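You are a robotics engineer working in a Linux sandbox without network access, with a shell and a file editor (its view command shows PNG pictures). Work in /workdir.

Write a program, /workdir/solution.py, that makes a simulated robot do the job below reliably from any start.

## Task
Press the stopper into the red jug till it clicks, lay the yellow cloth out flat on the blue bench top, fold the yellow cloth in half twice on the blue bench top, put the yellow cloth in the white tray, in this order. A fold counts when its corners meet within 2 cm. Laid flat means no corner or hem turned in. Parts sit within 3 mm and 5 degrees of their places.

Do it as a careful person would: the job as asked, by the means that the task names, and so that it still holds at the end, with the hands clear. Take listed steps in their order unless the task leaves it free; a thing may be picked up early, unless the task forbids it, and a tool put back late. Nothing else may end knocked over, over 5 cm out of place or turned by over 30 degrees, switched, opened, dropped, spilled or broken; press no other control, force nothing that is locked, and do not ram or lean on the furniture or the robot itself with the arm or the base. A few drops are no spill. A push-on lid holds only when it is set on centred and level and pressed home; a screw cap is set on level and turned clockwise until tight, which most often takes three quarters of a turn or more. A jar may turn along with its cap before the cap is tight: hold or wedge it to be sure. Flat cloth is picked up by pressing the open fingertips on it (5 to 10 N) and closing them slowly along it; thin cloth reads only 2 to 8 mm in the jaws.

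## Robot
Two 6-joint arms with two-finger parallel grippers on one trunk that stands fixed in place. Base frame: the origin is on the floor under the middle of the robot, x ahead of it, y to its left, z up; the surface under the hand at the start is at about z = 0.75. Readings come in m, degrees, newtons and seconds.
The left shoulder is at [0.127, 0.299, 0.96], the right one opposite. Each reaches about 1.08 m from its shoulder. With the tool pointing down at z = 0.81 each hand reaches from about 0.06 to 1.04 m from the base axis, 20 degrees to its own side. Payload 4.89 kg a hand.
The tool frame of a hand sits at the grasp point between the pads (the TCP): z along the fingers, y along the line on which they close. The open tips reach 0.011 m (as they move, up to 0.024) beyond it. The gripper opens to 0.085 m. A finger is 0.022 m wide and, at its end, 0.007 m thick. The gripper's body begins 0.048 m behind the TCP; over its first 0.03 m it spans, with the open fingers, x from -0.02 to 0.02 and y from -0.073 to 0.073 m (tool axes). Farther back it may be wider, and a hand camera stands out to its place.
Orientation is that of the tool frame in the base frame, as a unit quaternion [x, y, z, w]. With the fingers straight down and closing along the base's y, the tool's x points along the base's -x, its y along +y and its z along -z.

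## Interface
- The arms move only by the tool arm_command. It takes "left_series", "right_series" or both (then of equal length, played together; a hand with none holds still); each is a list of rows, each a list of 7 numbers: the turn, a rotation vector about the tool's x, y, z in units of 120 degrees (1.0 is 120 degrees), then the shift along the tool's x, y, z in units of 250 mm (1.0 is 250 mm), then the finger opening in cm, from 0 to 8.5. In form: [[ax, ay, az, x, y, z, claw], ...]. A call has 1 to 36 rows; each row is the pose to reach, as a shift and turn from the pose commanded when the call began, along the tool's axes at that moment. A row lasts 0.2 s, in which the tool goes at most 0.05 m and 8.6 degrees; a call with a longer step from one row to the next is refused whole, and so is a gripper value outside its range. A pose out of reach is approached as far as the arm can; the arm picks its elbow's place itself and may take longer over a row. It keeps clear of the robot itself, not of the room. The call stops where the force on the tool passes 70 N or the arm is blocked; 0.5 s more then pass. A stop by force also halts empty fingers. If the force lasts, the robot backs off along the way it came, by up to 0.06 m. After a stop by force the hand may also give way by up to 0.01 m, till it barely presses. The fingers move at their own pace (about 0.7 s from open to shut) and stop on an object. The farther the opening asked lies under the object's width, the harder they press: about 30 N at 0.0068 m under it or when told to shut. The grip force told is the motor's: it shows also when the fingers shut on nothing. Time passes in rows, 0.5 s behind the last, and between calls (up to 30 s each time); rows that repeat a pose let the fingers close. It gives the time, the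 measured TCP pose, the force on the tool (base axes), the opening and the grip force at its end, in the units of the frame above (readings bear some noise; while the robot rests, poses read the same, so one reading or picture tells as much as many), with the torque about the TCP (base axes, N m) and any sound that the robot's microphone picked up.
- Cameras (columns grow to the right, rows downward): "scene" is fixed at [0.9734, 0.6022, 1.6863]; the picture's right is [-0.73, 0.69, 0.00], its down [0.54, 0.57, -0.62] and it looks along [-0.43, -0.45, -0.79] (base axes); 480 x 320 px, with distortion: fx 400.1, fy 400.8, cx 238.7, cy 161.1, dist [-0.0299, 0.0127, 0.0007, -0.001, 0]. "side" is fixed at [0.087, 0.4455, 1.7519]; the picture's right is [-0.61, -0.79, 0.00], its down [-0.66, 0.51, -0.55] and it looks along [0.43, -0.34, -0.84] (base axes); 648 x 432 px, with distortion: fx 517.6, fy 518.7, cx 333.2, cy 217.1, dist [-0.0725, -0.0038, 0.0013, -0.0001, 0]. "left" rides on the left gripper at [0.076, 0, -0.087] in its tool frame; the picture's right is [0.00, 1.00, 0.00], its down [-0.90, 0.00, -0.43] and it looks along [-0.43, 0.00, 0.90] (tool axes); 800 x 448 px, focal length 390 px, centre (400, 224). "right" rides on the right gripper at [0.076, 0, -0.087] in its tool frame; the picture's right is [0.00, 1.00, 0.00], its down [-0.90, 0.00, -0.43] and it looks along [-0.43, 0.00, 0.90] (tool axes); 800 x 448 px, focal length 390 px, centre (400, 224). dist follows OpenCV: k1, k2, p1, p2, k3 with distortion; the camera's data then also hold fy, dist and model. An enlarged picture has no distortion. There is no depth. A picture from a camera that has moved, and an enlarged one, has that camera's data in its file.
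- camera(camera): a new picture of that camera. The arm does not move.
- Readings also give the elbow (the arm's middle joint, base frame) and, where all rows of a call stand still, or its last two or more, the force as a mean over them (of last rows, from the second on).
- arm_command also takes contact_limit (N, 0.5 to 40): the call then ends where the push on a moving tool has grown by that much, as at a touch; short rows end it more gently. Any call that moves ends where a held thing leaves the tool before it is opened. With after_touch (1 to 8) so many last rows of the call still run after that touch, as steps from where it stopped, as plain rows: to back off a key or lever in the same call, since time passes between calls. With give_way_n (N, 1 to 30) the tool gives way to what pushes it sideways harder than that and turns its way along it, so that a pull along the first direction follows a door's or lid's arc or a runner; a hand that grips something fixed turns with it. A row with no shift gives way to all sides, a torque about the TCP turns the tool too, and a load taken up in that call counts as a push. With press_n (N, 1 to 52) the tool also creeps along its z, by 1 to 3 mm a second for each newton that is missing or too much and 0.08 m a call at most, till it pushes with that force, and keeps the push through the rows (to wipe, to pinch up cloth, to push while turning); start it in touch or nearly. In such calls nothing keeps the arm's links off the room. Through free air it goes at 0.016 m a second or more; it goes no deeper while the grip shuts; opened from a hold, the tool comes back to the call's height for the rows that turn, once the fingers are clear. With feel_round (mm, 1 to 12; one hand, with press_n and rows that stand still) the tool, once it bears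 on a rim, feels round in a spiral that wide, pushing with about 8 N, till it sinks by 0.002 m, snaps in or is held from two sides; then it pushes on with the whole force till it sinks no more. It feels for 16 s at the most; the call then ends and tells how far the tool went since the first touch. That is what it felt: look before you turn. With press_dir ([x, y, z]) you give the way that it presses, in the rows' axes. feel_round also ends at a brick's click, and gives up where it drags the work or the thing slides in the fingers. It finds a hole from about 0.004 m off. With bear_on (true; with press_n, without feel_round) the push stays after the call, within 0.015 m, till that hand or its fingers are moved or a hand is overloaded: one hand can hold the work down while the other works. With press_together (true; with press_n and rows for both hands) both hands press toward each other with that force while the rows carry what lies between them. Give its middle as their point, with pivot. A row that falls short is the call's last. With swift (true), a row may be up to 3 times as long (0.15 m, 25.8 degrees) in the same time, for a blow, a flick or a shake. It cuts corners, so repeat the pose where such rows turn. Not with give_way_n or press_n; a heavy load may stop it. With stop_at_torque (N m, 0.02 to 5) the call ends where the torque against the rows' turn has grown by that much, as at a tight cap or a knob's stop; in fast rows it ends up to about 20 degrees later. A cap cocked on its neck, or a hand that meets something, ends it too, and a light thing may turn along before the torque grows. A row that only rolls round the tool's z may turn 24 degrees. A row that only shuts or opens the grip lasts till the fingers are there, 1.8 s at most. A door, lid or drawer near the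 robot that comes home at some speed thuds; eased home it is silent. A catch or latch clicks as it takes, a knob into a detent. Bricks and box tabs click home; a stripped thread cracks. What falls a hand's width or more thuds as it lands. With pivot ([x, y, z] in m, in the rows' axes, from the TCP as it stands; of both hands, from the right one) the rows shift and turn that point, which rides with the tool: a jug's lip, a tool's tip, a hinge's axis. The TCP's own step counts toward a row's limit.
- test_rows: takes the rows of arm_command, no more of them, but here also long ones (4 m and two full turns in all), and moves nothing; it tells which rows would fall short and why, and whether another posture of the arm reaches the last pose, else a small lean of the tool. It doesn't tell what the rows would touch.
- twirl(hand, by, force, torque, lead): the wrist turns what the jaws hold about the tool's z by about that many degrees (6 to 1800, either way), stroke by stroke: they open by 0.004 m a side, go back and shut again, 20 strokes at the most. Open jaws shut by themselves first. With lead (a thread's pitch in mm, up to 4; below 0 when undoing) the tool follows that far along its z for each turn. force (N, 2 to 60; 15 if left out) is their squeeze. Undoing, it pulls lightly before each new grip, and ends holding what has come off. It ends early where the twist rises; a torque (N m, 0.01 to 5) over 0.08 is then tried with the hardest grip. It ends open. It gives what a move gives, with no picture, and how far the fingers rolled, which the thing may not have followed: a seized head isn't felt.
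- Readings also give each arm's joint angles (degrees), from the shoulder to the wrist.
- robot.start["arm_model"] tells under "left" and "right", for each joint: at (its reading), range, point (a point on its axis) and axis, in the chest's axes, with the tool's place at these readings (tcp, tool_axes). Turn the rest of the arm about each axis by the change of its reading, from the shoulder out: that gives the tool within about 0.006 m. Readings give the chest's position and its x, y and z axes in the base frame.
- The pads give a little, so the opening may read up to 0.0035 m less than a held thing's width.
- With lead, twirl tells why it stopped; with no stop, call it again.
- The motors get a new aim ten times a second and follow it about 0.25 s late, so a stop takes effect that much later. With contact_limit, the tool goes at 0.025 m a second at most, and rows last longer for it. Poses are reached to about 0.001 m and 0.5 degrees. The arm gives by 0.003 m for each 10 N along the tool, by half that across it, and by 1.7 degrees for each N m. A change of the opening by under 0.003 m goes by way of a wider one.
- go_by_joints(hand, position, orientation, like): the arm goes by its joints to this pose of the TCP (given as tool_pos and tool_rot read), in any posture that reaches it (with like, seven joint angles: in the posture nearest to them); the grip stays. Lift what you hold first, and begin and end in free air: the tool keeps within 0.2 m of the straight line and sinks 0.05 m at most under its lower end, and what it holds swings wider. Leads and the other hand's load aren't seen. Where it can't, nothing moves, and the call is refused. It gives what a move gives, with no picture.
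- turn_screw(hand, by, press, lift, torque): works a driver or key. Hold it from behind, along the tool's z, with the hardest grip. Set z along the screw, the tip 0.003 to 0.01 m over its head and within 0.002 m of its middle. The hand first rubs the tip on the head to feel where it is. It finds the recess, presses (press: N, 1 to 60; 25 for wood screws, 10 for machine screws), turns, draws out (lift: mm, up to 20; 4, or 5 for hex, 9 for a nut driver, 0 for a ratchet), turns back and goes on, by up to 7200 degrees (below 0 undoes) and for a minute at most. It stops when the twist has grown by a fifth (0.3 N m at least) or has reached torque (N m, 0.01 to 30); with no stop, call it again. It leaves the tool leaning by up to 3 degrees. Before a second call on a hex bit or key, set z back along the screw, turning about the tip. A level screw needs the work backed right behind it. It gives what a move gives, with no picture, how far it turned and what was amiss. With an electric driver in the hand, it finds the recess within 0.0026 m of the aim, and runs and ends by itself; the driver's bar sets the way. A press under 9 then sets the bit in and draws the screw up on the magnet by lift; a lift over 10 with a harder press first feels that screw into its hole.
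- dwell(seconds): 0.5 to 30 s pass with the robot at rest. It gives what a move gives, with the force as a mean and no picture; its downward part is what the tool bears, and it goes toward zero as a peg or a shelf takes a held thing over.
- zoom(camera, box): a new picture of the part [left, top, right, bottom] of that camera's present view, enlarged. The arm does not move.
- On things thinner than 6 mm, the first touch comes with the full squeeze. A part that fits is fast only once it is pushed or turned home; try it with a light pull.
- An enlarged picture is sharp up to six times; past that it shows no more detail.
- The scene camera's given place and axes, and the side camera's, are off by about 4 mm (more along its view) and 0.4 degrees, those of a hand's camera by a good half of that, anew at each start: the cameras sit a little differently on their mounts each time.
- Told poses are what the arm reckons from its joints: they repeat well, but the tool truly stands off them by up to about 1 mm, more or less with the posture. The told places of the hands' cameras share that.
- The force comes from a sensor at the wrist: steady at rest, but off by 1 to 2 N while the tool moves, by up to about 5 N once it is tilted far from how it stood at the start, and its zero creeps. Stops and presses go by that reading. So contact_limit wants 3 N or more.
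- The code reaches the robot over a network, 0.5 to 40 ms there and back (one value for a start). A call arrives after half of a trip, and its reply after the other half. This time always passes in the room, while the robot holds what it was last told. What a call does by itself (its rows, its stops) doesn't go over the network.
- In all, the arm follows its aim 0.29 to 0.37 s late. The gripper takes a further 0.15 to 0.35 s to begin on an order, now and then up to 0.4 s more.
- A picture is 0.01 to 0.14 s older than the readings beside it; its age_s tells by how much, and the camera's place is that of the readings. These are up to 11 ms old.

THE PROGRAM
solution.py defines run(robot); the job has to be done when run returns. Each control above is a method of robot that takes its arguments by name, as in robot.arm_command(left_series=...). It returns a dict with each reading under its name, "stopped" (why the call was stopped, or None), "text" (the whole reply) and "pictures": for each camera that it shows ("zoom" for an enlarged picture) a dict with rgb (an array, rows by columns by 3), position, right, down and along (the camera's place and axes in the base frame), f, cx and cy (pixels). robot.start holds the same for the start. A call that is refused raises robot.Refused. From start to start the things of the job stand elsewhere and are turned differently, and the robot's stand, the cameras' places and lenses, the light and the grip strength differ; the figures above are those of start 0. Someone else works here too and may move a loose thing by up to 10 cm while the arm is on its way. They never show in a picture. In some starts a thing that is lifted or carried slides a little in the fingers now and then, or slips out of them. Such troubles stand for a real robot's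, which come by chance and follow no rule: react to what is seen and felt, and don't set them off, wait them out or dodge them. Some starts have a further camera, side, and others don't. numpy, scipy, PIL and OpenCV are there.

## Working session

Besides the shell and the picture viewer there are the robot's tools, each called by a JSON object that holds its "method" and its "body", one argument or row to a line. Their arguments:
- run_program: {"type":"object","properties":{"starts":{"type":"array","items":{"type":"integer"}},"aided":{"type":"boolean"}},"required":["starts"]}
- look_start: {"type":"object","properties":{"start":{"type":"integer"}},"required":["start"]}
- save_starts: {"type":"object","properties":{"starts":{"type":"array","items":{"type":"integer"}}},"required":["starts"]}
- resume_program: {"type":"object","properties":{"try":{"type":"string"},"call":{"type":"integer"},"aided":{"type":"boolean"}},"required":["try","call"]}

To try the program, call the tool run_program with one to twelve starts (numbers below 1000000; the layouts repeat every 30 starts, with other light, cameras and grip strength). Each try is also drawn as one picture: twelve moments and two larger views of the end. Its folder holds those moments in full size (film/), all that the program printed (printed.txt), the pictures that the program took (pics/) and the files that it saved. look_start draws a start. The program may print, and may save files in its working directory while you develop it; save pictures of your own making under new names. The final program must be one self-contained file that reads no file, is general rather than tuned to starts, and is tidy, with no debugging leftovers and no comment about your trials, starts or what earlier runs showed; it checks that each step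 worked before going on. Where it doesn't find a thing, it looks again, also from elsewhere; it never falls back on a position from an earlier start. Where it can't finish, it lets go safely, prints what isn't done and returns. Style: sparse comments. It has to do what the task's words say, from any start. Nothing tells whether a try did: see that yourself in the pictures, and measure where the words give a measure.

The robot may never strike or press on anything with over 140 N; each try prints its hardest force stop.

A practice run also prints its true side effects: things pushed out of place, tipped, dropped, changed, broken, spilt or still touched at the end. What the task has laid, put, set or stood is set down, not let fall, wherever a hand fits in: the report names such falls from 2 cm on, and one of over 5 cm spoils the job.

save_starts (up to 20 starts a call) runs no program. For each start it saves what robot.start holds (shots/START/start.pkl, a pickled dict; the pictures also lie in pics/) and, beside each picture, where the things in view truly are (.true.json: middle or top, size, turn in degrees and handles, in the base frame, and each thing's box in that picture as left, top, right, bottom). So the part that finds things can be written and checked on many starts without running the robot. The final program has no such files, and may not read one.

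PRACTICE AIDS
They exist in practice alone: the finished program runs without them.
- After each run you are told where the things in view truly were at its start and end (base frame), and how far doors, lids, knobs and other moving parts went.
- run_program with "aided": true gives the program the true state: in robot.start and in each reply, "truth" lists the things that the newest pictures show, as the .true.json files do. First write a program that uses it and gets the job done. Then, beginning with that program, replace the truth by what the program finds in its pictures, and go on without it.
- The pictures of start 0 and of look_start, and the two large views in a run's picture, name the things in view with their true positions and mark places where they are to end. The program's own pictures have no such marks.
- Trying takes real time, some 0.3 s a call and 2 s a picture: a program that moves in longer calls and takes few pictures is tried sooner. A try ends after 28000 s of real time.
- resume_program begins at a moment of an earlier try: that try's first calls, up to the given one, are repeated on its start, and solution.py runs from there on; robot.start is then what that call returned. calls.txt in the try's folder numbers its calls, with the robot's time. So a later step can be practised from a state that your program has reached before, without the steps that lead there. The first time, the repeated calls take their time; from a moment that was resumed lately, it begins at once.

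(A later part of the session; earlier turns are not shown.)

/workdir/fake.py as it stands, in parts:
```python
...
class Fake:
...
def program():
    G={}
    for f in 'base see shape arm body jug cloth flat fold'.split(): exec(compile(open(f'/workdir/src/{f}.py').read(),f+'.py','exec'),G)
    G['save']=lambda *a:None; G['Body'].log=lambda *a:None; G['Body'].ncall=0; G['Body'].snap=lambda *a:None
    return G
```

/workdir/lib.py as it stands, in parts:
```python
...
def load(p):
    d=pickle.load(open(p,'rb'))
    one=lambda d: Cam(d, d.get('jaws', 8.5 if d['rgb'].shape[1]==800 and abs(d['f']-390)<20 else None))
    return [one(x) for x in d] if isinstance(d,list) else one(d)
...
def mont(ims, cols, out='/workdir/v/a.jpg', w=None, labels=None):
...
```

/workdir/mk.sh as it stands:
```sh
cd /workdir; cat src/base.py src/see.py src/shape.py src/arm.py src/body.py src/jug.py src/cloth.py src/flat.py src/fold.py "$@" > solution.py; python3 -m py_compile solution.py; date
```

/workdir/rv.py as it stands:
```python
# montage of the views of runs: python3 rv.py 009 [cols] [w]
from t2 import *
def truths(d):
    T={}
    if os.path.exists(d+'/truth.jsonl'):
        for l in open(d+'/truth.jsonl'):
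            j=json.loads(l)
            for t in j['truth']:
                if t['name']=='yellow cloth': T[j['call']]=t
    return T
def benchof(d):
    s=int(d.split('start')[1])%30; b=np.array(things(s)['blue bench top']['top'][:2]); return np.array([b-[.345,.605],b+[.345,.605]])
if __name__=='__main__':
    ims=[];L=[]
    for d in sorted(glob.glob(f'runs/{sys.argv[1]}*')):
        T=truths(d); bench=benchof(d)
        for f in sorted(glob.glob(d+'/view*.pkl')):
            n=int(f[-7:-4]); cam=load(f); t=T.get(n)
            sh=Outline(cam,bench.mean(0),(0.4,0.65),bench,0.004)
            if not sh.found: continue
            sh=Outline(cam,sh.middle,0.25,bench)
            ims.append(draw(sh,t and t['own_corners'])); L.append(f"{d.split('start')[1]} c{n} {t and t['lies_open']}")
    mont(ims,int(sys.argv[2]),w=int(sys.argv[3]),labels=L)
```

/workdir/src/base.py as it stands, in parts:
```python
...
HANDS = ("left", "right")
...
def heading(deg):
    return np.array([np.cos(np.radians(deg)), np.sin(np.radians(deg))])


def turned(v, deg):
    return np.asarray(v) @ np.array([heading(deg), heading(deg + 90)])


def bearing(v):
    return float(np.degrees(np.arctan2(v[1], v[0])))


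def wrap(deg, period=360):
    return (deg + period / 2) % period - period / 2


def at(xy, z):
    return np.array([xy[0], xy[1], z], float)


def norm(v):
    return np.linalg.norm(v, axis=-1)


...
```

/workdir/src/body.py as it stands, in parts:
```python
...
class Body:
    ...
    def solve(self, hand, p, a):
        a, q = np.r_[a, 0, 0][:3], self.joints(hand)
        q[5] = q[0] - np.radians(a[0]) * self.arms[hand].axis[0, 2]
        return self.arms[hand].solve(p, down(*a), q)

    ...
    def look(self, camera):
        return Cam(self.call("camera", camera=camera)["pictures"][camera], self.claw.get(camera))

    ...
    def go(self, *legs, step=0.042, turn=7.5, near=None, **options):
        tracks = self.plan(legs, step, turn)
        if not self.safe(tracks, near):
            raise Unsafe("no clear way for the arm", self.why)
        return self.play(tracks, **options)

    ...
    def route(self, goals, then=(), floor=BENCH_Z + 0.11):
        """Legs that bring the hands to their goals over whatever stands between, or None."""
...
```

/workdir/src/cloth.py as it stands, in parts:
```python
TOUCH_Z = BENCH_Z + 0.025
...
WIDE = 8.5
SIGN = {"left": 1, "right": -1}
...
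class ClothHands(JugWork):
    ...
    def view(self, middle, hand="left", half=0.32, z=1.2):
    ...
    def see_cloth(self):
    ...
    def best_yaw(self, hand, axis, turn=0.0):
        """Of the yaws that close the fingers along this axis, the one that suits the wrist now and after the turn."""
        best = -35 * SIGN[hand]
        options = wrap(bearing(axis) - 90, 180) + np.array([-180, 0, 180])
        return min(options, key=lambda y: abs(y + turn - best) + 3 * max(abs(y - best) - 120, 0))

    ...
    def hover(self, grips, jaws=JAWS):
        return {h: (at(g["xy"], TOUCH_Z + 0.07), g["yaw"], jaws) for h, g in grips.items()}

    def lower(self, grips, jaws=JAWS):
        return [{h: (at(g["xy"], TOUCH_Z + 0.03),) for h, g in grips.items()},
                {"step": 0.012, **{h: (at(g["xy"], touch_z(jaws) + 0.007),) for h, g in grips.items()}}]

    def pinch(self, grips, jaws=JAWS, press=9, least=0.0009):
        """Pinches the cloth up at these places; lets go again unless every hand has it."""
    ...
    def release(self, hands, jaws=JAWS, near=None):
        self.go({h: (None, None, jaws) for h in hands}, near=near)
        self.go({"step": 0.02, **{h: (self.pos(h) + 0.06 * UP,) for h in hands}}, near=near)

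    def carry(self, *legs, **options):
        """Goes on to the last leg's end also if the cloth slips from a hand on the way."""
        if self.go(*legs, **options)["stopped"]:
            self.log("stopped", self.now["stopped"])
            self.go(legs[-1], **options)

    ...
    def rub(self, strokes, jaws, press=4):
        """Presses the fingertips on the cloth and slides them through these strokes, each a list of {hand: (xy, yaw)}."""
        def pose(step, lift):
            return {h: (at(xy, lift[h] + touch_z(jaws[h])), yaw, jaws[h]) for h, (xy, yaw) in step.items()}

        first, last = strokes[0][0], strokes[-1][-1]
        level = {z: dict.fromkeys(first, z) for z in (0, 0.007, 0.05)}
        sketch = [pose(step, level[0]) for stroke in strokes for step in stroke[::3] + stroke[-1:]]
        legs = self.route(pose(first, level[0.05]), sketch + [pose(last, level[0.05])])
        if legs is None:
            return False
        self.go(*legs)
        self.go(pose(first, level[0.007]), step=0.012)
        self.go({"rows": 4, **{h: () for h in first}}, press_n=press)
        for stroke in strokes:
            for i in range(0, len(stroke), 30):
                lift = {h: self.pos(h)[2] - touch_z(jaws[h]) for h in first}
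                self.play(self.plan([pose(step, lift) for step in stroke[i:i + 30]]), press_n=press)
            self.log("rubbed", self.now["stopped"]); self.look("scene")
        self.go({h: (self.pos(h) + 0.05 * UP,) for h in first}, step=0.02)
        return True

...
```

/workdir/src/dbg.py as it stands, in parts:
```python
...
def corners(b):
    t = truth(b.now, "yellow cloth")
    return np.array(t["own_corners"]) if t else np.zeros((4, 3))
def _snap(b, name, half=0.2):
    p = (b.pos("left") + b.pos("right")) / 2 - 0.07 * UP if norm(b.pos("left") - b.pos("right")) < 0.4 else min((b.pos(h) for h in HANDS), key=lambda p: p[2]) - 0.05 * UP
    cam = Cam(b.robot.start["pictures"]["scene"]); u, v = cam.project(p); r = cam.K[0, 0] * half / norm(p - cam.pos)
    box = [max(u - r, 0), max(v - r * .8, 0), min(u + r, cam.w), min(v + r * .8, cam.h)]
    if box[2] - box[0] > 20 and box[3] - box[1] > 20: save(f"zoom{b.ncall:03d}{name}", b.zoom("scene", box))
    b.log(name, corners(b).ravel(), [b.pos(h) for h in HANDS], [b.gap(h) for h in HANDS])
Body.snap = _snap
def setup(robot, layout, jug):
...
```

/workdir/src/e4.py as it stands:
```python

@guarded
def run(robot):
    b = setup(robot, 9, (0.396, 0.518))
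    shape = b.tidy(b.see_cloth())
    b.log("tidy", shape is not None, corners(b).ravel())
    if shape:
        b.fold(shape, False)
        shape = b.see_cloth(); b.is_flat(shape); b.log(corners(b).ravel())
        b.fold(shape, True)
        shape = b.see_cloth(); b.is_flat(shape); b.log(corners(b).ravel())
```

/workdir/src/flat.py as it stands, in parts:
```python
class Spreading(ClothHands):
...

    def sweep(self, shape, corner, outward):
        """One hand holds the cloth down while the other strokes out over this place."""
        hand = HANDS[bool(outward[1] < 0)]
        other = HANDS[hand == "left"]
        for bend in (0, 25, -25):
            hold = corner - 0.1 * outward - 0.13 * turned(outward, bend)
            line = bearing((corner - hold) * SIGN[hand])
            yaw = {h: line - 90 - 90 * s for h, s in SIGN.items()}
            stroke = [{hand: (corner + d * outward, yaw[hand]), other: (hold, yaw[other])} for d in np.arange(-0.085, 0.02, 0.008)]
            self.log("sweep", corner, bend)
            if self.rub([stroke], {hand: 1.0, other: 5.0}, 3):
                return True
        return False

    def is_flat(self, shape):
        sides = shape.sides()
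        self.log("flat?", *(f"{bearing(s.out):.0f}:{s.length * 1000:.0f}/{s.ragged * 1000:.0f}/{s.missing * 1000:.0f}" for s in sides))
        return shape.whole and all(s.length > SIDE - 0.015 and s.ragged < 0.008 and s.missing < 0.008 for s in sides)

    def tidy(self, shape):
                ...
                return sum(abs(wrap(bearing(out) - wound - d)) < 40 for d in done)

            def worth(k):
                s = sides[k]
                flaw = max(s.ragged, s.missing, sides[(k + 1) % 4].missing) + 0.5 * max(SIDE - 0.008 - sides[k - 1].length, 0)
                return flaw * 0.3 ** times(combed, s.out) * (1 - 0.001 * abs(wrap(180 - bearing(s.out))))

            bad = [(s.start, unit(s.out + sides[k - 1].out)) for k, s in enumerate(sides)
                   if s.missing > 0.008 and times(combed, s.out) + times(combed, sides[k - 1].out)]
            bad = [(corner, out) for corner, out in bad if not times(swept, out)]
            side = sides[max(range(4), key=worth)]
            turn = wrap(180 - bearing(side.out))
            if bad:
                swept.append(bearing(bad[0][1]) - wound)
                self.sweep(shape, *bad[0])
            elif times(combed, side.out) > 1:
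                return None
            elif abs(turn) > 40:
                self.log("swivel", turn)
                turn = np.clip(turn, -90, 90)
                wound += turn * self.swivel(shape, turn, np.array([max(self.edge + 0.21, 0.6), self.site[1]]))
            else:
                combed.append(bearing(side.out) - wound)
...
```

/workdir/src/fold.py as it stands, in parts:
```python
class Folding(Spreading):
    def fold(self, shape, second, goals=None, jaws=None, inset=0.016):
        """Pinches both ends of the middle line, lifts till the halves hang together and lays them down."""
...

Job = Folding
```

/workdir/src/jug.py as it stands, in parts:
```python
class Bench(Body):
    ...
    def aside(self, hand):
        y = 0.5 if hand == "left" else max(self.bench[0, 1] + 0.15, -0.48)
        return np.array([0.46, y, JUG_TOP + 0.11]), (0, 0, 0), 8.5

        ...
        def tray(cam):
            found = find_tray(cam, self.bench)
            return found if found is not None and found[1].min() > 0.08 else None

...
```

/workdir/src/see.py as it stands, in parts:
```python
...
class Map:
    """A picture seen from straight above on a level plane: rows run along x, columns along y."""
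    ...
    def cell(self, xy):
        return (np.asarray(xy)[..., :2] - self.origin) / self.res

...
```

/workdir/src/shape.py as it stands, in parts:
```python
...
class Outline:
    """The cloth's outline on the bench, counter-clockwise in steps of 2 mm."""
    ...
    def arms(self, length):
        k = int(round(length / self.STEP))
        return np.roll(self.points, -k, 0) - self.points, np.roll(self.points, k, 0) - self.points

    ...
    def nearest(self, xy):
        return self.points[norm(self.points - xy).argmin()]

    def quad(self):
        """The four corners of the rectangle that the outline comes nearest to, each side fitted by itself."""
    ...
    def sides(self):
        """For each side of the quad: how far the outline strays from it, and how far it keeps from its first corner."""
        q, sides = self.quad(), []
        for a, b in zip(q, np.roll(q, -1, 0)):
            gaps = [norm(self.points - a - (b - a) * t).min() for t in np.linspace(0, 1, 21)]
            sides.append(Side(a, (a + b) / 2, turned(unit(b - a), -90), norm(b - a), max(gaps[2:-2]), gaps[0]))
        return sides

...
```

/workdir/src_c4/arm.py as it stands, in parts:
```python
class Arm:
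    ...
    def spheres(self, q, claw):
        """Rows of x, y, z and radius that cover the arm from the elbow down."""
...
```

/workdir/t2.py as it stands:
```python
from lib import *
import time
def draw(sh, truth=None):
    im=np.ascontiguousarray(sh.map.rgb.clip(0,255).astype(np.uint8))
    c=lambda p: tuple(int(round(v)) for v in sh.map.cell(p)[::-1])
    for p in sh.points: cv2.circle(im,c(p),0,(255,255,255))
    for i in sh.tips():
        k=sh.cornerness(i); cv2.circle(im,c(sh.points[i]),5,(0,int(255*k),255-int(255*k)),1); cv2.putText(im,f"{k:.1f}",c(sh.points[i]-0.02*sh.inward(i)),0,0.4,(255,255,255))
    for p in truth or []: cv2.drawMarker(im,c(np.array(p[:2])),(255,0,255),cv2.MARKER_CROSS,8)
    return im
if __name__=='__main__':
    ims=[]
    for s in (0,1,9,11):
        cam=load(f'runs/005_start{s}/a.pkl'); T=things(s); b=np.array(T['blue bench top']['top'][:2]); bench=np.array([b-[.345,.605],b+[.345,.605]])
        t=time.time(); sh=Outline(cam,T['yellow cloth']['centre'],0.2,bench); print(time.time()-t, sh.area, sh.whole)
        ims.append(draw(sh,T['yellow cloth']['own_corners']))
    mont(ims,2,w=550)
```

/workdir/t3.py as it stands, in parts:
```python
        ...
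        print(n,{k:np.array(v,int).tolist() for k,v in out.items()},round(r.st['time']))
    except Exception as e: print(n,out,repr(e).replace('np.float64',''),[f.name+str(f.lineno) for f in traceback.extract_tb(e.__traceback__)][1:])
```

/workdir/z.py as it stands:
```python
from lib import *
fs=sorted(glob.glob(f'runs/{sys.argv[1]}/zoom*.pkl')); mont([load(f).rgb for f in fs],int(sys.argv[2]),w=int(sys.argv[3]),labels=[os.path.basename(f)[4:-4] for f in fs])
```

View /workdir/v/a.jpg

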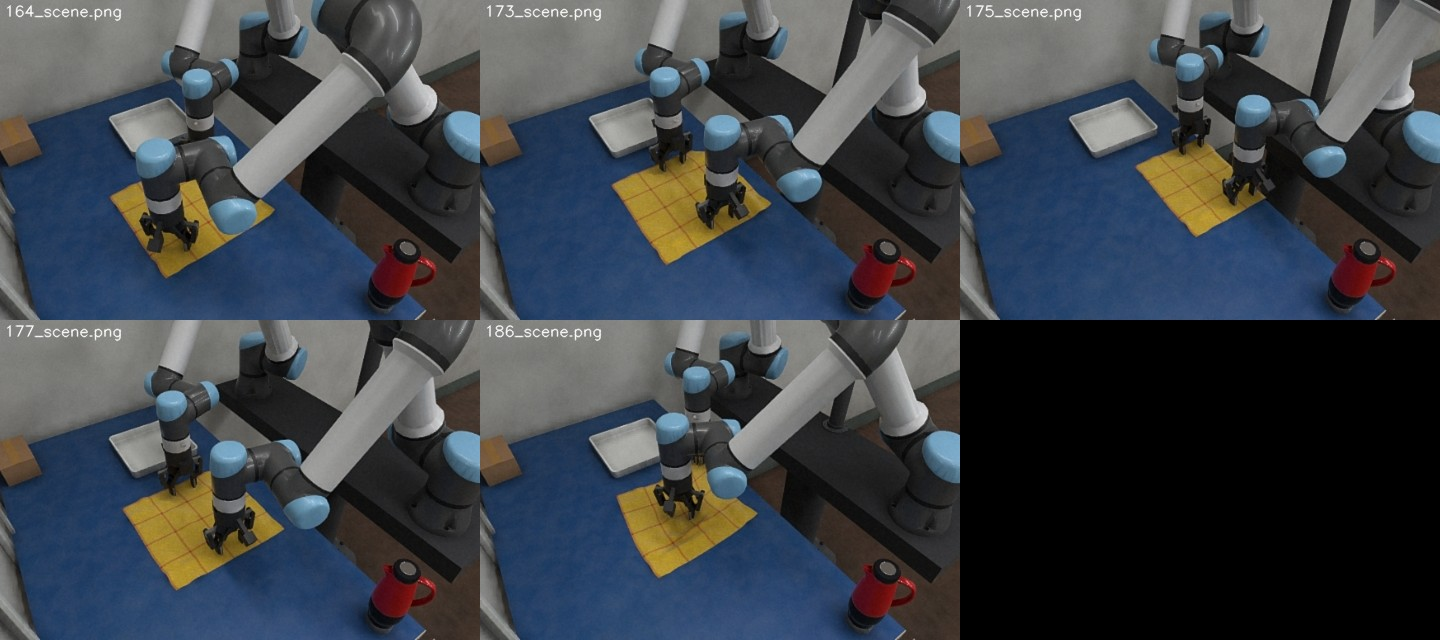

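```bash
cd /workdir && cat > t16.py <<'E'
from rv import *
d='runs/'+sys.argv[1]; T=truths(d); bench=benchof(d); ims=[];L=[]
for n in eval(sys.argv[2]):
    cam=load(f'{d}/view{n:03d}.pkl'); sh=Outline(cam,bench.mean(0),(0.4,0.65),bench,0.004); sh=Outline(cam,sh.middle,0.3,bench)
    m=Map(cam,sh.middle,float(sys.argv[4]) if len(sys.argv)>4 else 0.22,0.0007,0.752); im=np.ascontiguousarray(m.rgb.clip(0,255).astype(np.uint8))
    cv2.polylines(im,[np.int32(m.cell(sh.quad())[:,::-1])],True,(255,255,255),1)
    if n in T:
        C=np.array(T[n]['own_corners']); print(n,T[n]['lies_open'],C.ravel())
        for p in C: cv2.circle(im,tuple(int(v) for v in m.cell(p)[::-1]),2,(255,0,255),-1)
    ims.append(im); L.append(n)
mont(ims,len(ims) if len(ims)<5 else 4,w=int(sys.argv[3]),labels=L)
E
python3 t16.py 027_start9 12,24 600
```

```text
12 0.97 [ 0.781 -0.117  0.751  0.494 -0.084  0.753  0.428  0.19   0.761  0.757  0.205  0.751]
24 0.99 [ 0.74  -0.127  0.751  0.414 -0.13   0.751  0.4    0.198  0.753  0.729  0.2    0.751]
```

View /workdir/v/a.jpg

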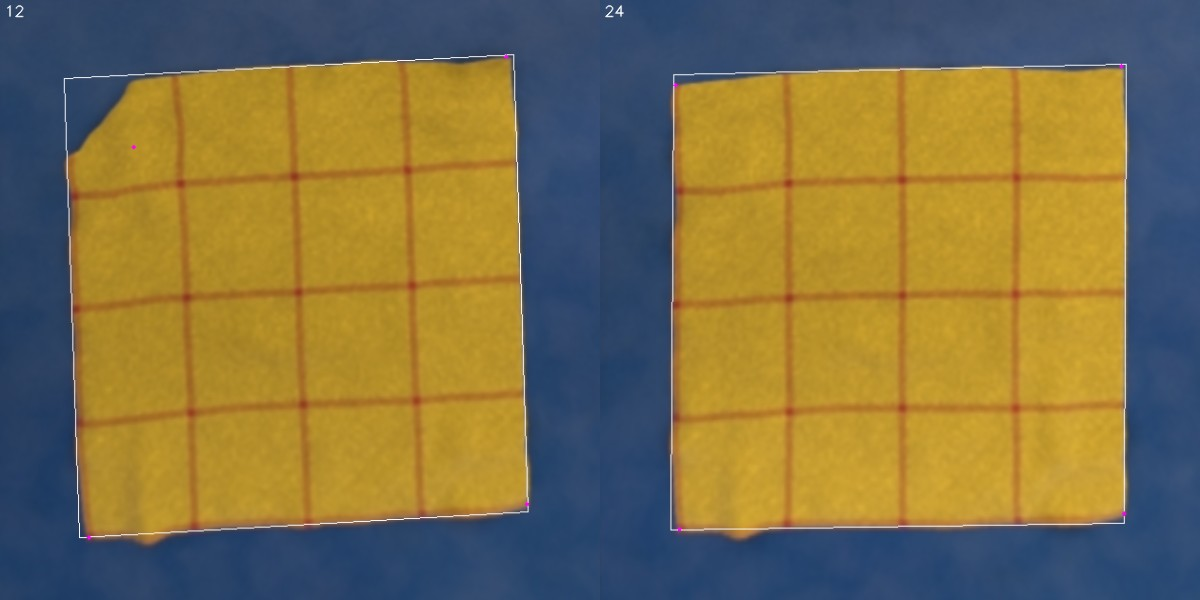

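```bash
cd /workdir && python3 - <<'E'
s=open('src/flat.py').read()
a=s.index('    def sweep'); b=s.index('    def is_flat')
s=s[:a]+'''    def sweep(self, corner, outward):
        """Skims a fingertip out over this corner, just above the cloth, to turn down what stands up."""
        for hand in HANDS[::1 if corner[1] > self.site[1] else -1]:
            other, z = HANDS[hand == "left"], TOUCH_Z + 0.003
            start, end = corner - 0.085 * outward, corner + 0.015 * outward
            legs = [{hand: (at(start, z),), "step": 0.012}, {hand: (at(end, z),), "step": 0.01}, {hand: (at(end, z + 0.05),)}]
            way = self.route({hand: (at(start, z + 0.05), self.best_yaw(hand, outward), 0.0), other: self.aside(other)}, legs)
            if way:
                self.log("sweep", corner)
                self.go(*way)
                self.go(*legs)
                return

'''+s[b:]
s=s.replace("s.ragged < 0.008 and s.missing < 0.008","s.ragged < 0.009 and s.missing < 0.012").replace("if s.missing > 0.008 and","if s.missing > 0.012 and").replace("self.sweep(shape, *bad[0])","self.sweep(*bad[0])")
open('src/flat.py','w').write(s)
s=open('src/cloth.py').read()
s=s.replace("level = {z: dict.fromkeys(first, z) for z in (0, 0.007, 0.05)}","level = {z: dict.fromkeys(first, z) for z in (0, 0.004, 0.05)}").replace("level[0.007]","level[0.004]").replace('''self.log("rubbed", self.now["stopped"]); self.look("scene")''','''self.log("rubbed", self.now["stopped"])''')
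open('src/cloth.py','w').write(s)
E
sh mk.sh src/dbg.py src/e4.py
```

```text
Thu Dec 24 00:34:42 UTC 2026
```

{"method": "resume_program", "body": {
  "try": "018_start9",
  "call": 125,
  "aided": true
}}

```text
start 9: the program ran to its end; ended at 353 s after 49 calls; force stops 0; side effects: none; picture: runs/028_start9/film.png
truly, at the start (base frame, m): small red jug middle [0.456, 0.155, 0.842], turned -58.0 degrees; small black stopper middle [0.515, 0.283, 0.77], turned 6.0 degrees; yellow cloth middle [0.713, 0.253, 0.769], its own corners [[0.621, 0.269, 0.775], [0.671, 0.15, 0.77], [0.719, 0.153, 0.751], [0.721, 0.376, 0.751]], 27% lying open; blue bench top top [0.675, -0.02, 0.75], turned -90.0 degrees; tray top [0.545, -0.34, 0.754], turned -90.0 degrees; white tray middle [0.545, -0.34, 0.766], turned -90.0 degrees
truly, at the end (base frame, m): small red jug middle [0.39, 0.528, 0.842], turned -58.0 degrees; small black stopper middle [0.396, 0.518, 0.931], turned 4.0 degrees; yellow cloth middle [0.647, 0.032, 0.754], its own corners [[0.708, -0.051, 0.751], [0.717, -0.041, 0.751], [0.727, -0.053, 0.751], [0.711, -0.055, 0.757]], 27% lying open; blue bench top top [0.675, -0.02, 0.75], turned -90.0 degrees; tray top [0.545, -0.34, 0.754], turned -90.0 degrees; white tray middle [0.545, -0.34, 0.766], turned -90.0 degrees
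```

```bash
cd /workdir && grep '^\[' runs/028_start9/log.txt | cut -c1-260 | sed 's/np.float64//g' | tail -17; ls runs/028_start9/*.pkl | xargs -n1 basename | tr '\n' ' '; tail -3 runs/028_start9/calls.txt | cut -c1-150; V=$(ls runs/028_start9/view*.pkl | tail -2 | sed 's/.*view0*//; s/.pkl//' | tr '\n' ','); python3 t16.py 028_start9 $V 450 0.2; cp v/a.jpg v/b.jpg; python3 z.py 028_start9 2 450; python3 -c "
import cv2,numpy as np
a=cv2.imread('v/a.jpg');b=cv2.imread('v/b.jpg');cv2.imwrite('v/a.jpg',np.vstack([a,b]))"
```

```text
[287.1 115s c20] view 0.9940654934283802 (True, array([0.5706, 0.0357]))
[287.1 115s c20] flat? -91:335/2/8 1:332/6/5 89:338/2/6 -179:332/5/6
[287.1 115s c20] tidy True [ 0.738 -0.127  0.751  0.413 -0.128  0.751  0.402  0.2    0.755  0.729  0.199  0.751]
[287.1 116s c20] fold False 25 [-0.4226  0.9063] {'left': array([0.567 , 0.2013]), 'right': array([ 0.5724, -0.1303])} 0.016 4.0
[300.4 151s c25] pinched [(0.0024, 6.1), (0.0024, 10.3)] []
[301.6 156s c26] lifted [(0.0024, 6.3), (0.0024, 10.1)] None
[305.5 171s c28] hang [ 0.608 -0.198  0.809  0.615 -0.182  0.811  0.895 -0.031  0.804  0.894 -0.049  0.807] [array([ 0.864 , -0.0374,  0.9709]), array([ 0.5966, -0.1617,  0.9707])] [0.0024, 0.002]
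[317.7 201s c33] view 0.5131655157050566 (True, array([0.6703, 0.0378]))
[317.7 201s c33] flat? -156:176/1/3 -64:343/5/9 27:166/1/8 114:332/2/1
[317.7 201s c33] [ 0.551 -0.104  0.752  0.568 -0.095  0.751  0.855  0.041  0.751  0.849  0.038  0.756]
[317.7 201s c33] fold True 90 [-1.  0.] {'left': array([0.6345, 0.1151]), 'right': array([ 0.7081, -0.0387])} 0.016 8.5
[337.7 301s c41] pinched [(0.0032, 5.2), (0.0032, 9.3)] []
[339.0 308s c42] lifted [(0.0032, 5.3), (0.0032, 9.2)] None
[342.1 324s c44] hang [ 0.812 -0.045  0.817  0.814 -0.034  0.818  0.84  -0.046  0.814  0.856 -0.049  0.838] [array([0.8154, 0.1015, 0.971 ]), array([ 0.8172, -0.0322,  0.9699])] [0.0032, 0.0032]
[352.6 359s c49] view 0.2622944976609489 (True, array([0.6532, 0.034 ]))
[352.6 359s c49] flat? -96:173/2/2 -3:179/5/9 88:168/3/11 175:165/1/3
[352.6 359s c49] [ 0.708 -0.051  0.751  0.717 -0.041  0.751  0.727 -0.053  0.751  0.711 -0.055  0.757]
hover022left.pkl hover023right.pkl hover035left.pkl hover036right.pkl view004.pkl view011.pkl view020.pkl view033.pkl view049.pkl zoom027hang.pkl zoom043hang.pkl 172 348.7 s arm_command
173 352.6 s arm_command
174 352.6 s camera
33 0.51 [ 0.551 -0.104  0.752  0.568 -0.095  0.751  0.855  0.041  0.751  0.849  0.038  0.756]
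49 0.27 [ 0.708 -0.051  0.751  0.717 -0.041  0.751  0.727 -0.053  0.751  0.711 -0.055  0.757]
```

View /workdir/v/a.jpg

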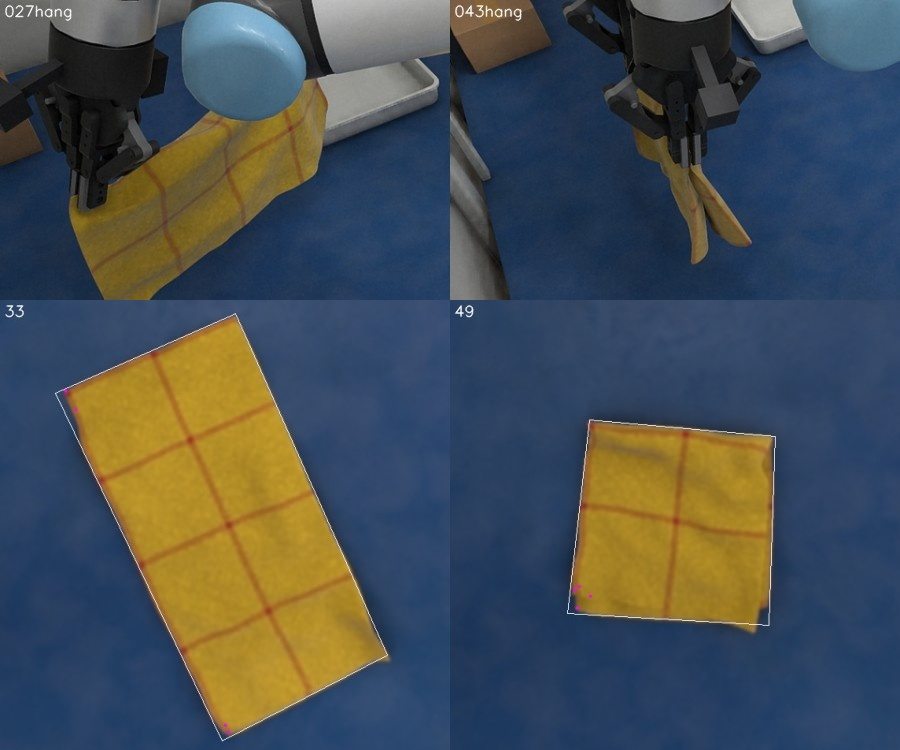

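```bash
cd /workdir && python3 - <<'E'
s=open('src/fold.py').read()
s=s.replace('''

Job = Folding''','''
    def stow(self, shape, inset=0.015, jaws=WIDE, press=9, drop=0.15):
        """Pinches the folded cloth at its spine and lays it into the tray."""
        hand = "right"
        side = max(shape.sides(), key=lambda s: s.out @ self.spine)
        middle, _, turn = self.tray[:3]
        for way in sorted((heading(turn + a) for a in (0, 90, 180, 270)), key=lambda w: -w @ side.out):
            swing = wrap(bearing(way) - bearing(side.out))
            grip = dict(edge=shape.nearest(side.middle), xy=side.middle - inset * side.out, yaw=self.best_yaw(hand, side.out, swing))
            end, hang = middle + way * (drop - 0.085), middle - way * 0.105
            top, yaw = TOUCH_Z + drop + 0.06, grip["yaw"] + swing
            rise = [{hand: (at(grip["xy"] - 0.05 * side.out, top),)}, {hand: (at(hang, top), yaw), "rest": 3}]
            lay = [{hand: (at(hang + 0.01 * way, top - 0.05),)}, {hand: (at(end - 0.012 * way, TOUCH_Z + 0.03),)},
                   {hand: (at(end, TOUCH_Z + 0.01),), "step": 0.012}]
            legs = self.route({"left": self.aside("left"), **self.hover({hand: grip}, jaws)}, self.lower({hand: grip}, jaws) + rise + lay[:1])
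            if legs:
                break
        else:
            return False
        self.log("stow", inset, jaws, grip, way)
        self.go(*legs)
        if not self.pinch({hand: grip}, jaws, press):
            return False
        self.snap("lift", 0.15)
        self.carry(*rise, step=0.03)
        self.snap("hang", 0.15)
        self.carry(*lay, step=0.02, near="tray")
        self.snap("laid", 0.15)
        self.release([hand], 3.0, "tray")
        return True


Job = Folding''')
open('src/fold.py','w').write(s)
s=open('src/dbg.py').read()
s=s.replace('''    b.log(name, corners(b).ravel(),''','''    b.log(name, "spread", spread_mm(b), corners(b).ravel(),''')
s+='''
def spread_mm(b):
    C = corners(b); return round(1000 * norm(C[:, None] - C[None]).max())
'''
open('src/dbg.py','w').write(s)
E
cat > src/e4.py <<'E'

@guarded
def run(robot):
    b = setup(robot, 9, (0.396, 0.518))
    b.spine = np.array([-1.0, 0])
    b.stow(b.see_cloth(), 0.015, 8.5, 9)
    shape = b.view(b.tray[0], "right", 0.2, 1.1); b.log(spread_mm(b), corners(b).ravel())
E
sh mk.sh src/dbg.py src/e4.py
cat > show.sh <<'E'
# sh show.sh 029_start9 : log lines + zooms + last view
cd /workdir; grep '^\[' runs/$1/log.txt | sed 's/np.float64//g; s/array//g; s/  */ /g' | cut -c1-200 | tail -${2:-9}; grep -A12 Traceback runs/$1/log.txt | tail -4
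python3 - $1 <<'P'
from lib import *
d='runs/'+sys.argv[1]; fs=sorted(glob.glob(d+'/zoom*.pkl'))[-7:]; ims=[load(f).rgb for f in fs]; L=[os.path.basename(f)[4:-4] for f in fs]
c=load(sorted(glob.glob(d+'/view*.pkl'))[-1]); B=np.array([[0,-1],[1.3,1.]]); sh=Outline(c,(0.6,0),(0.4,0.65),B,0.004)
ims.append(Map(c,sh.middle,(0.13,0.17),0.001,0.755).rgb.clip(0,255).astype(np.uint8)); L.append('end')
mont(ims,4,w=360,labels=L)
P
E
```

```text
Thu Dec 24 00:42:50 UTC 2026
```

{"method": "resume_program", "body": {
  "try": "028_start9",
  "call": 174,
  "aided": true
}}

```text
start 9: the program ran to its end; ended at 390 s after 20 calls; force stops 0; side effects: none; picture: runs/029_start9/film.png
truly, at the start (base frame, m): small red jug middle [0.456, 0.155, 0.842], turned -58.0 degrees; small black stopper middle [0.515, 0.283, 0.77], turned 6.0 degrees; yellow cloth middle [0.713, 0.253, 0.769], its own corners [[0.621, 0.269, 0.775], [0.671, 0.15, 0.77], [0.719, 0.153, 0.751], [0.721, 0.376, 0.751]], 27% lying open; blue bench top top [0.675, -0.02, 0.75], turned -90.0 degrees; tray top [0.545, -0.34, 0.754], turned -90.0 degrees; white tray middle [0.545, -0.34, 0.766], turned -90.0 degrees
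truly, at the end (base frame, m): small red jug middle [0.39, 0.528, 0.842], turned -58.0 degrees; small black stopper middle [0.396, 0.518, 0.931], turned 4.0 degrees; yellow cloth middle [0.522, -0.345, 0.76], its own corners [[0.576, -0.426, 0.756], [0.576, -0.414, 0.756], [0.611, -0.426, 0.755], [0.599, -0.422, 0.763]], 26% lying open; blue bench top top [0.675, -0.02, 0.75], turned -90.0 degrees; tray top [0.545, -0.34, 0.754], turned -90.0 degrees; white tray middle [0.545, -0.34, 0.766], turned -90.0 degrees
```

```bash
cd /workdir && sh show.sh 029_start9
```

```text
[353.9 293s c2] view 0.26230340833147686 (True, ([0.6534, 0.0341]))
[353.9 293s c2] stow 0.015 8.5 {'edge': ([0.5665, 0.0396]), 'xy': ([0.5825, 0.0388]), 'yaw': (84.98889054051736)} [-1. 0.]
[373.2 352s c10] pinched [(0.0048, 23.7)] []
[374.5 360s c11] lifted [(0.0043, 23.2)] None
[374.5 360s c12] lift spread 19 [ 0.665 -0.05 0.751 0.674 -0.041 0.751 0.684 -0.054 0.751 0.668 -0.055 0.755] [([0.4589, 0.4992, 1.0585]), ([0.5817, 0.0392, 0.8109])] [0.0853, 0.0043]
[379.8 388s c14] hang spread 42 [ 0.637 -0.418 0.838 0.639 -0.411 0.844 0.658 -0.417 0.827 0.678 -0.416 0.847] [([0.4589, 0.4992, 1.0585]), ([ 0.6513, -0.3408, 0.9834])] [0.0853, 0.0043]
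[383.5 414s c16] laid spread 36 [ 0.575 -0.426 0.758 0.576 -0.414 0.757 0.61 -0.426 0.755 0.599 -0.421 0.766] [([0.4588, 0.4992, 1.0585]), ([ 0.4803, -0.3408, 0.7849])] [0.0853, 0.0043]
[390.3 430s c20] view 0.26421029182445976 (True, ([ 0.5291, -0.3386]))
[390.3 430s c20] 37 [ 0.576 -0.426 0.756 0.576 -0.414 0.756 0.611 -0.426 0.755 0.599 -0.422 0.763]
```

View /workdir/v/a.jpg

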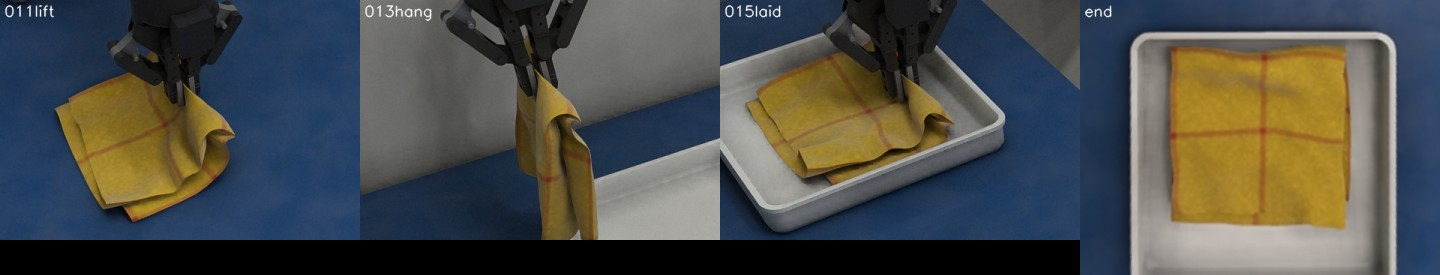

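```bash
cd /workdir && python3 - <<'E'
s=open('src/fold.py').read()
s=s.replace('''

Job = Folding''','''
    def stow2(self, shape, facing, inset=0.015, jaws=WIDE, press=9, drop=0.15, flip=False, ends=0.018):
        side = max(shape.sides(), key=lambda s: s.out @ facing)
        along = turned(side.out, 90) * np.sign(side.out[0])
        grips = {}
        for h, s in SIGN.items():
            xy = side.middle - inset * side.out + s * along * (side.length / 2 - ends)
            grips[h] = dict(edge=shape.nearest(xy), xy=xy, yaw=bearing(along) - 90 - 90 * s)
        middle, _, turn = self.tray[:3]
        line = heading(90 + turn)
        way = turned(line, -90) * np.sign(side.out[0]) * (-1 if flip else 1)
        width = norm(grips["left"]["xy"] - grips["right"]["xy"]) - 0.003

        def both(xy, z, pitch=0):
            return {h: (at(xy + s * line * width / 2, z), (turn - 90 * s, pitch)) for h, s in SIGN.items()}

        end, hang, top = middle + way * (drop - 0.09), middle - way * 0.095, TOUCH_Z + drop + 0.05
        rise = [both(side.middle - 0.06 * side.out, top), dict(both(hang, top), rest=3)]
        lay = [both(hang + 0.005 * way, top - 0.045), both(end - 0.012 * way, TOUCH_Z + 0.03), dict(both(end, TOUCH_Z + 0.01), step=0.012)]
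        self.log("stow2", grips, way)
        if not self.pinch(grips, jaws, press):
            return False
        self.snap("lift", 0.15)
        self.carry(*rise, step=0.03)
        self.snap("hang", 0.15)
        self.carry(*lay, step=0.02, near="tray")
        self.snap("laid", 0.15)
        self.release(HANDS, 3.0, "tray")
        return True


Job = Folding''')
open('src/fold.py','w').write(s)
E
sed -i 's/b.stow(b.see_cloth(), 0.015, 8.5, 9)/b.stow2(b.see_cloth(), b.spine)/' src/e4.py; sh mk.sh src/dbg.py src/e4.py
```

```text
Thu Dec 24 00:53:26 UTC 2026
```

{"method": "resume_program", "body": {
  "try": "028_start9",
  "call": 174,
  "aided": true
}}

```text
start 9: the program ran to its end; ended at 384 s after 12 calls; force stops 0; side effects: pc cloth is still touched; picture: runs/030_start9/film.png
truly, at the start (base frame, m): small red jug middle [0.456, 0.155, 0.842], turned -58.0 degrees; small black stopper middle [0.515, 0.283, 0.77], turned 6.0 degrees; yellow cloth middle [0.713, 0.253, 0.769], its own corners [[0.621, 0.269, 0.775], [0.671, 0.15, 0.77], [0.719, 0.153, 0.751], [0.721, 0.376, 0.751]], 27% lying open; blue bench top top [0.675, -0.02, 0.75], turned -90.0 degrees; tray top [0.545, -0.34, 0.754], turned -90.0 degrees; white tray middle [0.545, -0.34, 0.766], turned -90.0 degrees
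truly, at the end (base frame, m): small red jug middle [0.39, 0.528, 0.842], turned -58.0 degrees; small black stopper middle [0.396, 0.518, 0.931], turned 4.0 degrees; yellow cloth middle [0.618, 0.034, 0.772], its own corners [[0.665, -0.051, 0.751], [0.676, -0.042, 0.751], [0.68, -0.053, 0.751], [0.66, -0.053, 0.755]], 19% lying open; blue bench top top [0.675, -0.02, 0.75], turned -90.0 degrees; tray top [0.545, -0.34, 0.754], turned -90.0 degrees; white tray middle [0.545, -0.34, 0.766], turned -90.0 degrees
EXC
```

```bash
cd /workdir && sh show.sh 030_start9 7
```

```text
[353.9 2s c2] view 0.26189351748719086 (True, ([0.6531, 0.0339]))
[353.9 2s c2] stow2 {'left': {'edge': ([0.5725, 0.1025]), 'xy': ([0.588 , 0.1032]), 'yaw': -95.01111596539057}, 'right': {'edge': ([ 0.5625, -0.0246]), 'xy': ([ 0.5767, -0.0252]), 'yaw': 84.9888840346
[382.5 131s c10] pinched [(0.0041, 7.4), (0.0069, 36.8)] []
[383.7 139s c11] lifted [(0.0036, 4.2), (0.0069, 37.3)] None
[383.7 140s c12] lift spread 20 [ 0.665 -0.051 0.751 0.676 -0.042 0.751 0.68 -0.053 0.751 0.66 -0.053 0.755] [([0.588 , 0.103 , 0.8122]), ([ 0.5768, -0.0251, 0.8122])] [0.0036, 0.0069]
    ~~~~~~~~~~^^^^^^^^^^^^^^^^^^
  File "solution.py", line 950, in carry
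    if self.go(*legs, **options)["stopped"]:
       ~~~~~~~^^^^^^^^^^^^^^^^^^
```

View /workdir/v/a.jpg

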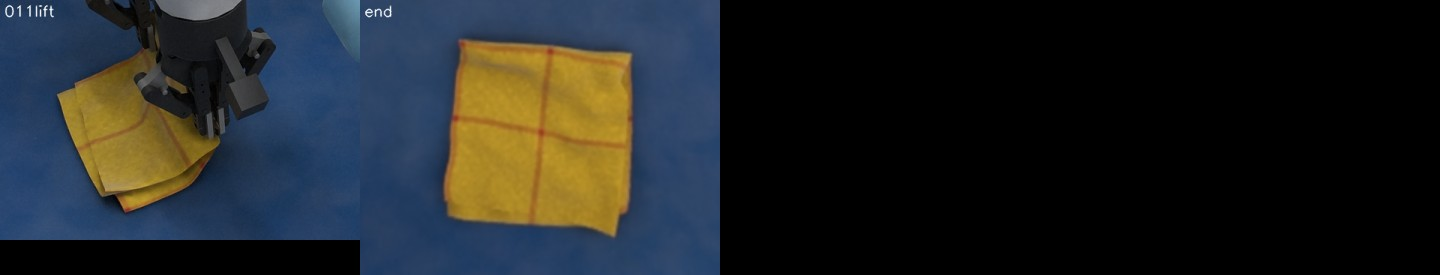

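```bash
cd /workdir && tail -2 runs/030_start9/log.txt | cut -c1-300; cat > t17.py <<'E'
from fake import *
G=program(); r=Fake(9); b=G['Job'](r)
def ok(poses):
    B={}
    for h,(p,a) in poses.items():
        q=b.solve(h,np.array(p),a)
        if q is None: return None
        B[h]=b.arms[h].spheres(q,0)
    a,c=B.values(); return (norm(a[:,None,:3]-c[None,:,:3])-a[:,None,3]-c[None,:,3]).min()
for name,pit,rl,rr in (('down',0,0,0),('rollL-10',0,-10,0),('apart',0,-10,10),('L-20 p15',15,-20,0),('L-30 p25',25,-30,0)):
    print(name)
    for x in (0.47,0.56,0.65,0.74,0.85):
        o=[]
        for y in (-0.05,-0.12,-0.2,-0.29,-0.34,-0.39,-0.44):
            g=[ok({'left':((x,y+.065,z),(-90,pit,rl)),'right':((x,y-.065,z),(90,pit,rr))}) for z in (0.785,0.975)]
            o.append('  R ' if None in g else f'{min(g)*1000:4.0f}')
        print('  ',x,*o)
print('along x')
for far in HANDS:
  for lean in (0,10,20):
    o=[]
    for x,y in ((0.55,0.05),(0.65,0.05),(0.72,0.05),(0.65,0.15),(0.65,-0.05)):
        near=HANDS[far=='left']; s=1 if far=='left' else -1
        g=ok({far:((x+.067,y,0.775),(-180*s,0,-lean*s)),near:((x-.067,y,0.775),(0,0,lean*s))})
        o.append('  R ' if g is None else f'{g*1000:4.0f}')
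    print(far,lean,*o)
E
python3 t17.py
```

```text
    raise Unsafe("no clear way for the arm", self.why)
<run_path>.Unsafe: ('no clear way for the arm', ('reach', 'left', array([ 0.639 , -0.2482,  0.975 ]), array([-90.,   0.,   0.])))
down
   0.47   34   34   34   34   34   32   R 
   0.56   34   34   34   34   34   R    R 
   0.65   34   34   34   34   R    R    R 
   0.74   34   34   34   R    R    R    R 
   0.85   R    R    R    R    R    R    R 
rollL-10
   0.47   60   60   60   60   60   60   53
   0.56   60   60   60   59   60   60   R 
   0.65   60   60   60   60   59   R    R 
   0.74   60   60   60   R    R    R    R 
   0.85   60   R    R    R    R    R    R 
apart
   0.47   75   75   75   75   75   75   75
   0.56   75   75   75   75   75   75   R 
   0.65   75   75   75   75   75   R    R 
   0.74   75   75   75   R    R    R    R 
   0.85   75   R    R    R    R    R    R 
L-20 p15
   0.47   75   75   75   75   75   75   75
   0.56   75   75   75   75   75   75   75
   0.65   75   75   75   75   75   75   75
   0.74   75   75   75   75   75   R    R 
   0.85   75   75   75   R    R    R    R 
L-30 p25
   0.47   89   89   89   90   89   89   90
   0.56   89   89   89   89   89   89   89
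   0.65   89   89   89   89   89   89   89
   0.74   89   89   89   89   89   89   R 
   0.85   89   90   89   89   R    R    R 
along x
left 0  -40  -45  -47  -55  -34
left 10   27   22   20    8   35
left 20   62   62   61   R    61
right 0  -27  -34  -37  -23  -44
right 10   40   35   31   46   22
right 20   61   62   61   61   61
```

```bash
cd /workdir && python3 - <<'E'
s=open('src/fold.py').read()
s=s.replace("def stow(self, shape, inset=0.015, jaws=WIDE, press=9, drop=0.15):","def stow(self, shape, facing, inset=0.015, jaws=WIDE, press=9, drop=0.15, lateral=0.0):")
s=s.replace("s.out @ self.spine)","s.out @ facing)")
s=s.replace("xy=side.middle - inset * side.out, yaw=self.best_yaw(hand, side.out, swing))","xy=side.middle - inset * side.out + lateral * turned(side.out, 90), yaw=self.best_yaw(hand, side.out, swing))")
s=s.replace("end, hang = middle + way * (drop - 0.085), middle - way * 0.105","end, hang = (middle + way * d + lateral * turned(way, 90) for d in (drop - 0.107, -0.105))")
open('src/fold.py','w').write(s)
E
sed -i 's/b.stow2(b.see_cloth(), b.spine)/b.stow(b.see_cloth(), -b.spine, 0.03)/' src/e4.py; sh mk.sh src/dbg.py src/e4.py
```

```text
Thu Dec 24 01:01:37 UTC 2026
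```

{"method": "resume_program", "body": {
  "try": "028_start9",
  "call": 174,
  "aided": true
}}

```text
start 9: the program ran to its end; ended at 388 s after 20 calls; force stops 0; side effects: none; picture: runs/031_start9/film.png
truly, at the start (base frame, m): small red jug middle [0.456, 0.155, 0.842], turned -58.0 degrees; small black stopper middle [0.515, 0.283, 0.77], turned 6.0 degrees; yellow cloth middle [0.713, 0.253, 0.769], its own corners [[0.621, 0.269, 0.775], [0.671, 0.15, 0.77], [0.719, 0.153, 0.751], [0.721, 0.376, 0.751]], 27% lying open; blue bench top top [0.675, -0.02, 0.75], turned -90.0 degrees; tray top [0.545, -0.34, 0.754], turned -90.0 degrees; white tray middle [0.545, -0.34, 0.766], turned -90.0 degrees
truly, at the end (base frame, m): small red jug middle [0.39, 0.528, 0.842], turned -58.0 degrees; small black stopper middle [0.396, 0.518, 0.931], turned 4.0 degrees; yellow cloth middle [0.563, -0.343, 0.762], its own corners [[0.626, -0.408, 0.755], [0.63, -0.398, 0.756], [0.652, -0.403, 0.755], [0.628, -0.416, 0.765]], 23% lying open; blue bench top top [0.675, -0.02, 0.75], turned -90.0 degrees; tray top [0.545, -0.34, 0.754], turned -90.0 degrees; white tray middle [0.545, -0.34, 0.766], turned -90.0 degrees
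```

```bash
cd /workdir && sh show.sh 031_start9 7
```

```text
[371.0 49s c10] pinched [(0.0041, 36.6)] []
[372.2 55s c11] lifted [(0.0041, 36.7)] None
[372.2 56s c12] lift spread 32 [ 0.73 -0.04 0.79 0.727 -0.028 0.808 0.742 -0.033 0.802 0.723 -0.045 0.821] [([0.4594, 0.4986, 1.0584]), ([0.7072, 0.0303, 0.8103])] [0.0853, 0.0041]
[377.9 82s c14] hang spread 28 [ 0.464 -0.41 0.965 0.461 -0.397 0.982 0.474 -0.405 0.973 0.455 -0.416 0.99 ] [([0.4595, 0.4984, 1.0584]), ([ 0.4389, -0.3393, 0.9848])] [0.0853, 0.0041]
[381.6 101s c16] laid spread 30 [ 0.619 -0.405 0.766 0.614 -0.395 0.784 0.629 -0.399 0.779 0.607 -0.415 0.792] [([0.4594, 0.4986, 1.0585]), ([ 0.5888, -0.339 , 0.7862])] [0.0853, 0.0041]
[388.5 114s c20] view 0.23657830251726436 (True, ([ 0.5634, -0.3369]))
[388.5 114s c20] 29 [ 0.626 -0.408 0.755 0.63 -0.398 0.756 0.652 -0.403 0.755 0.628 -0.416 0.765]
```

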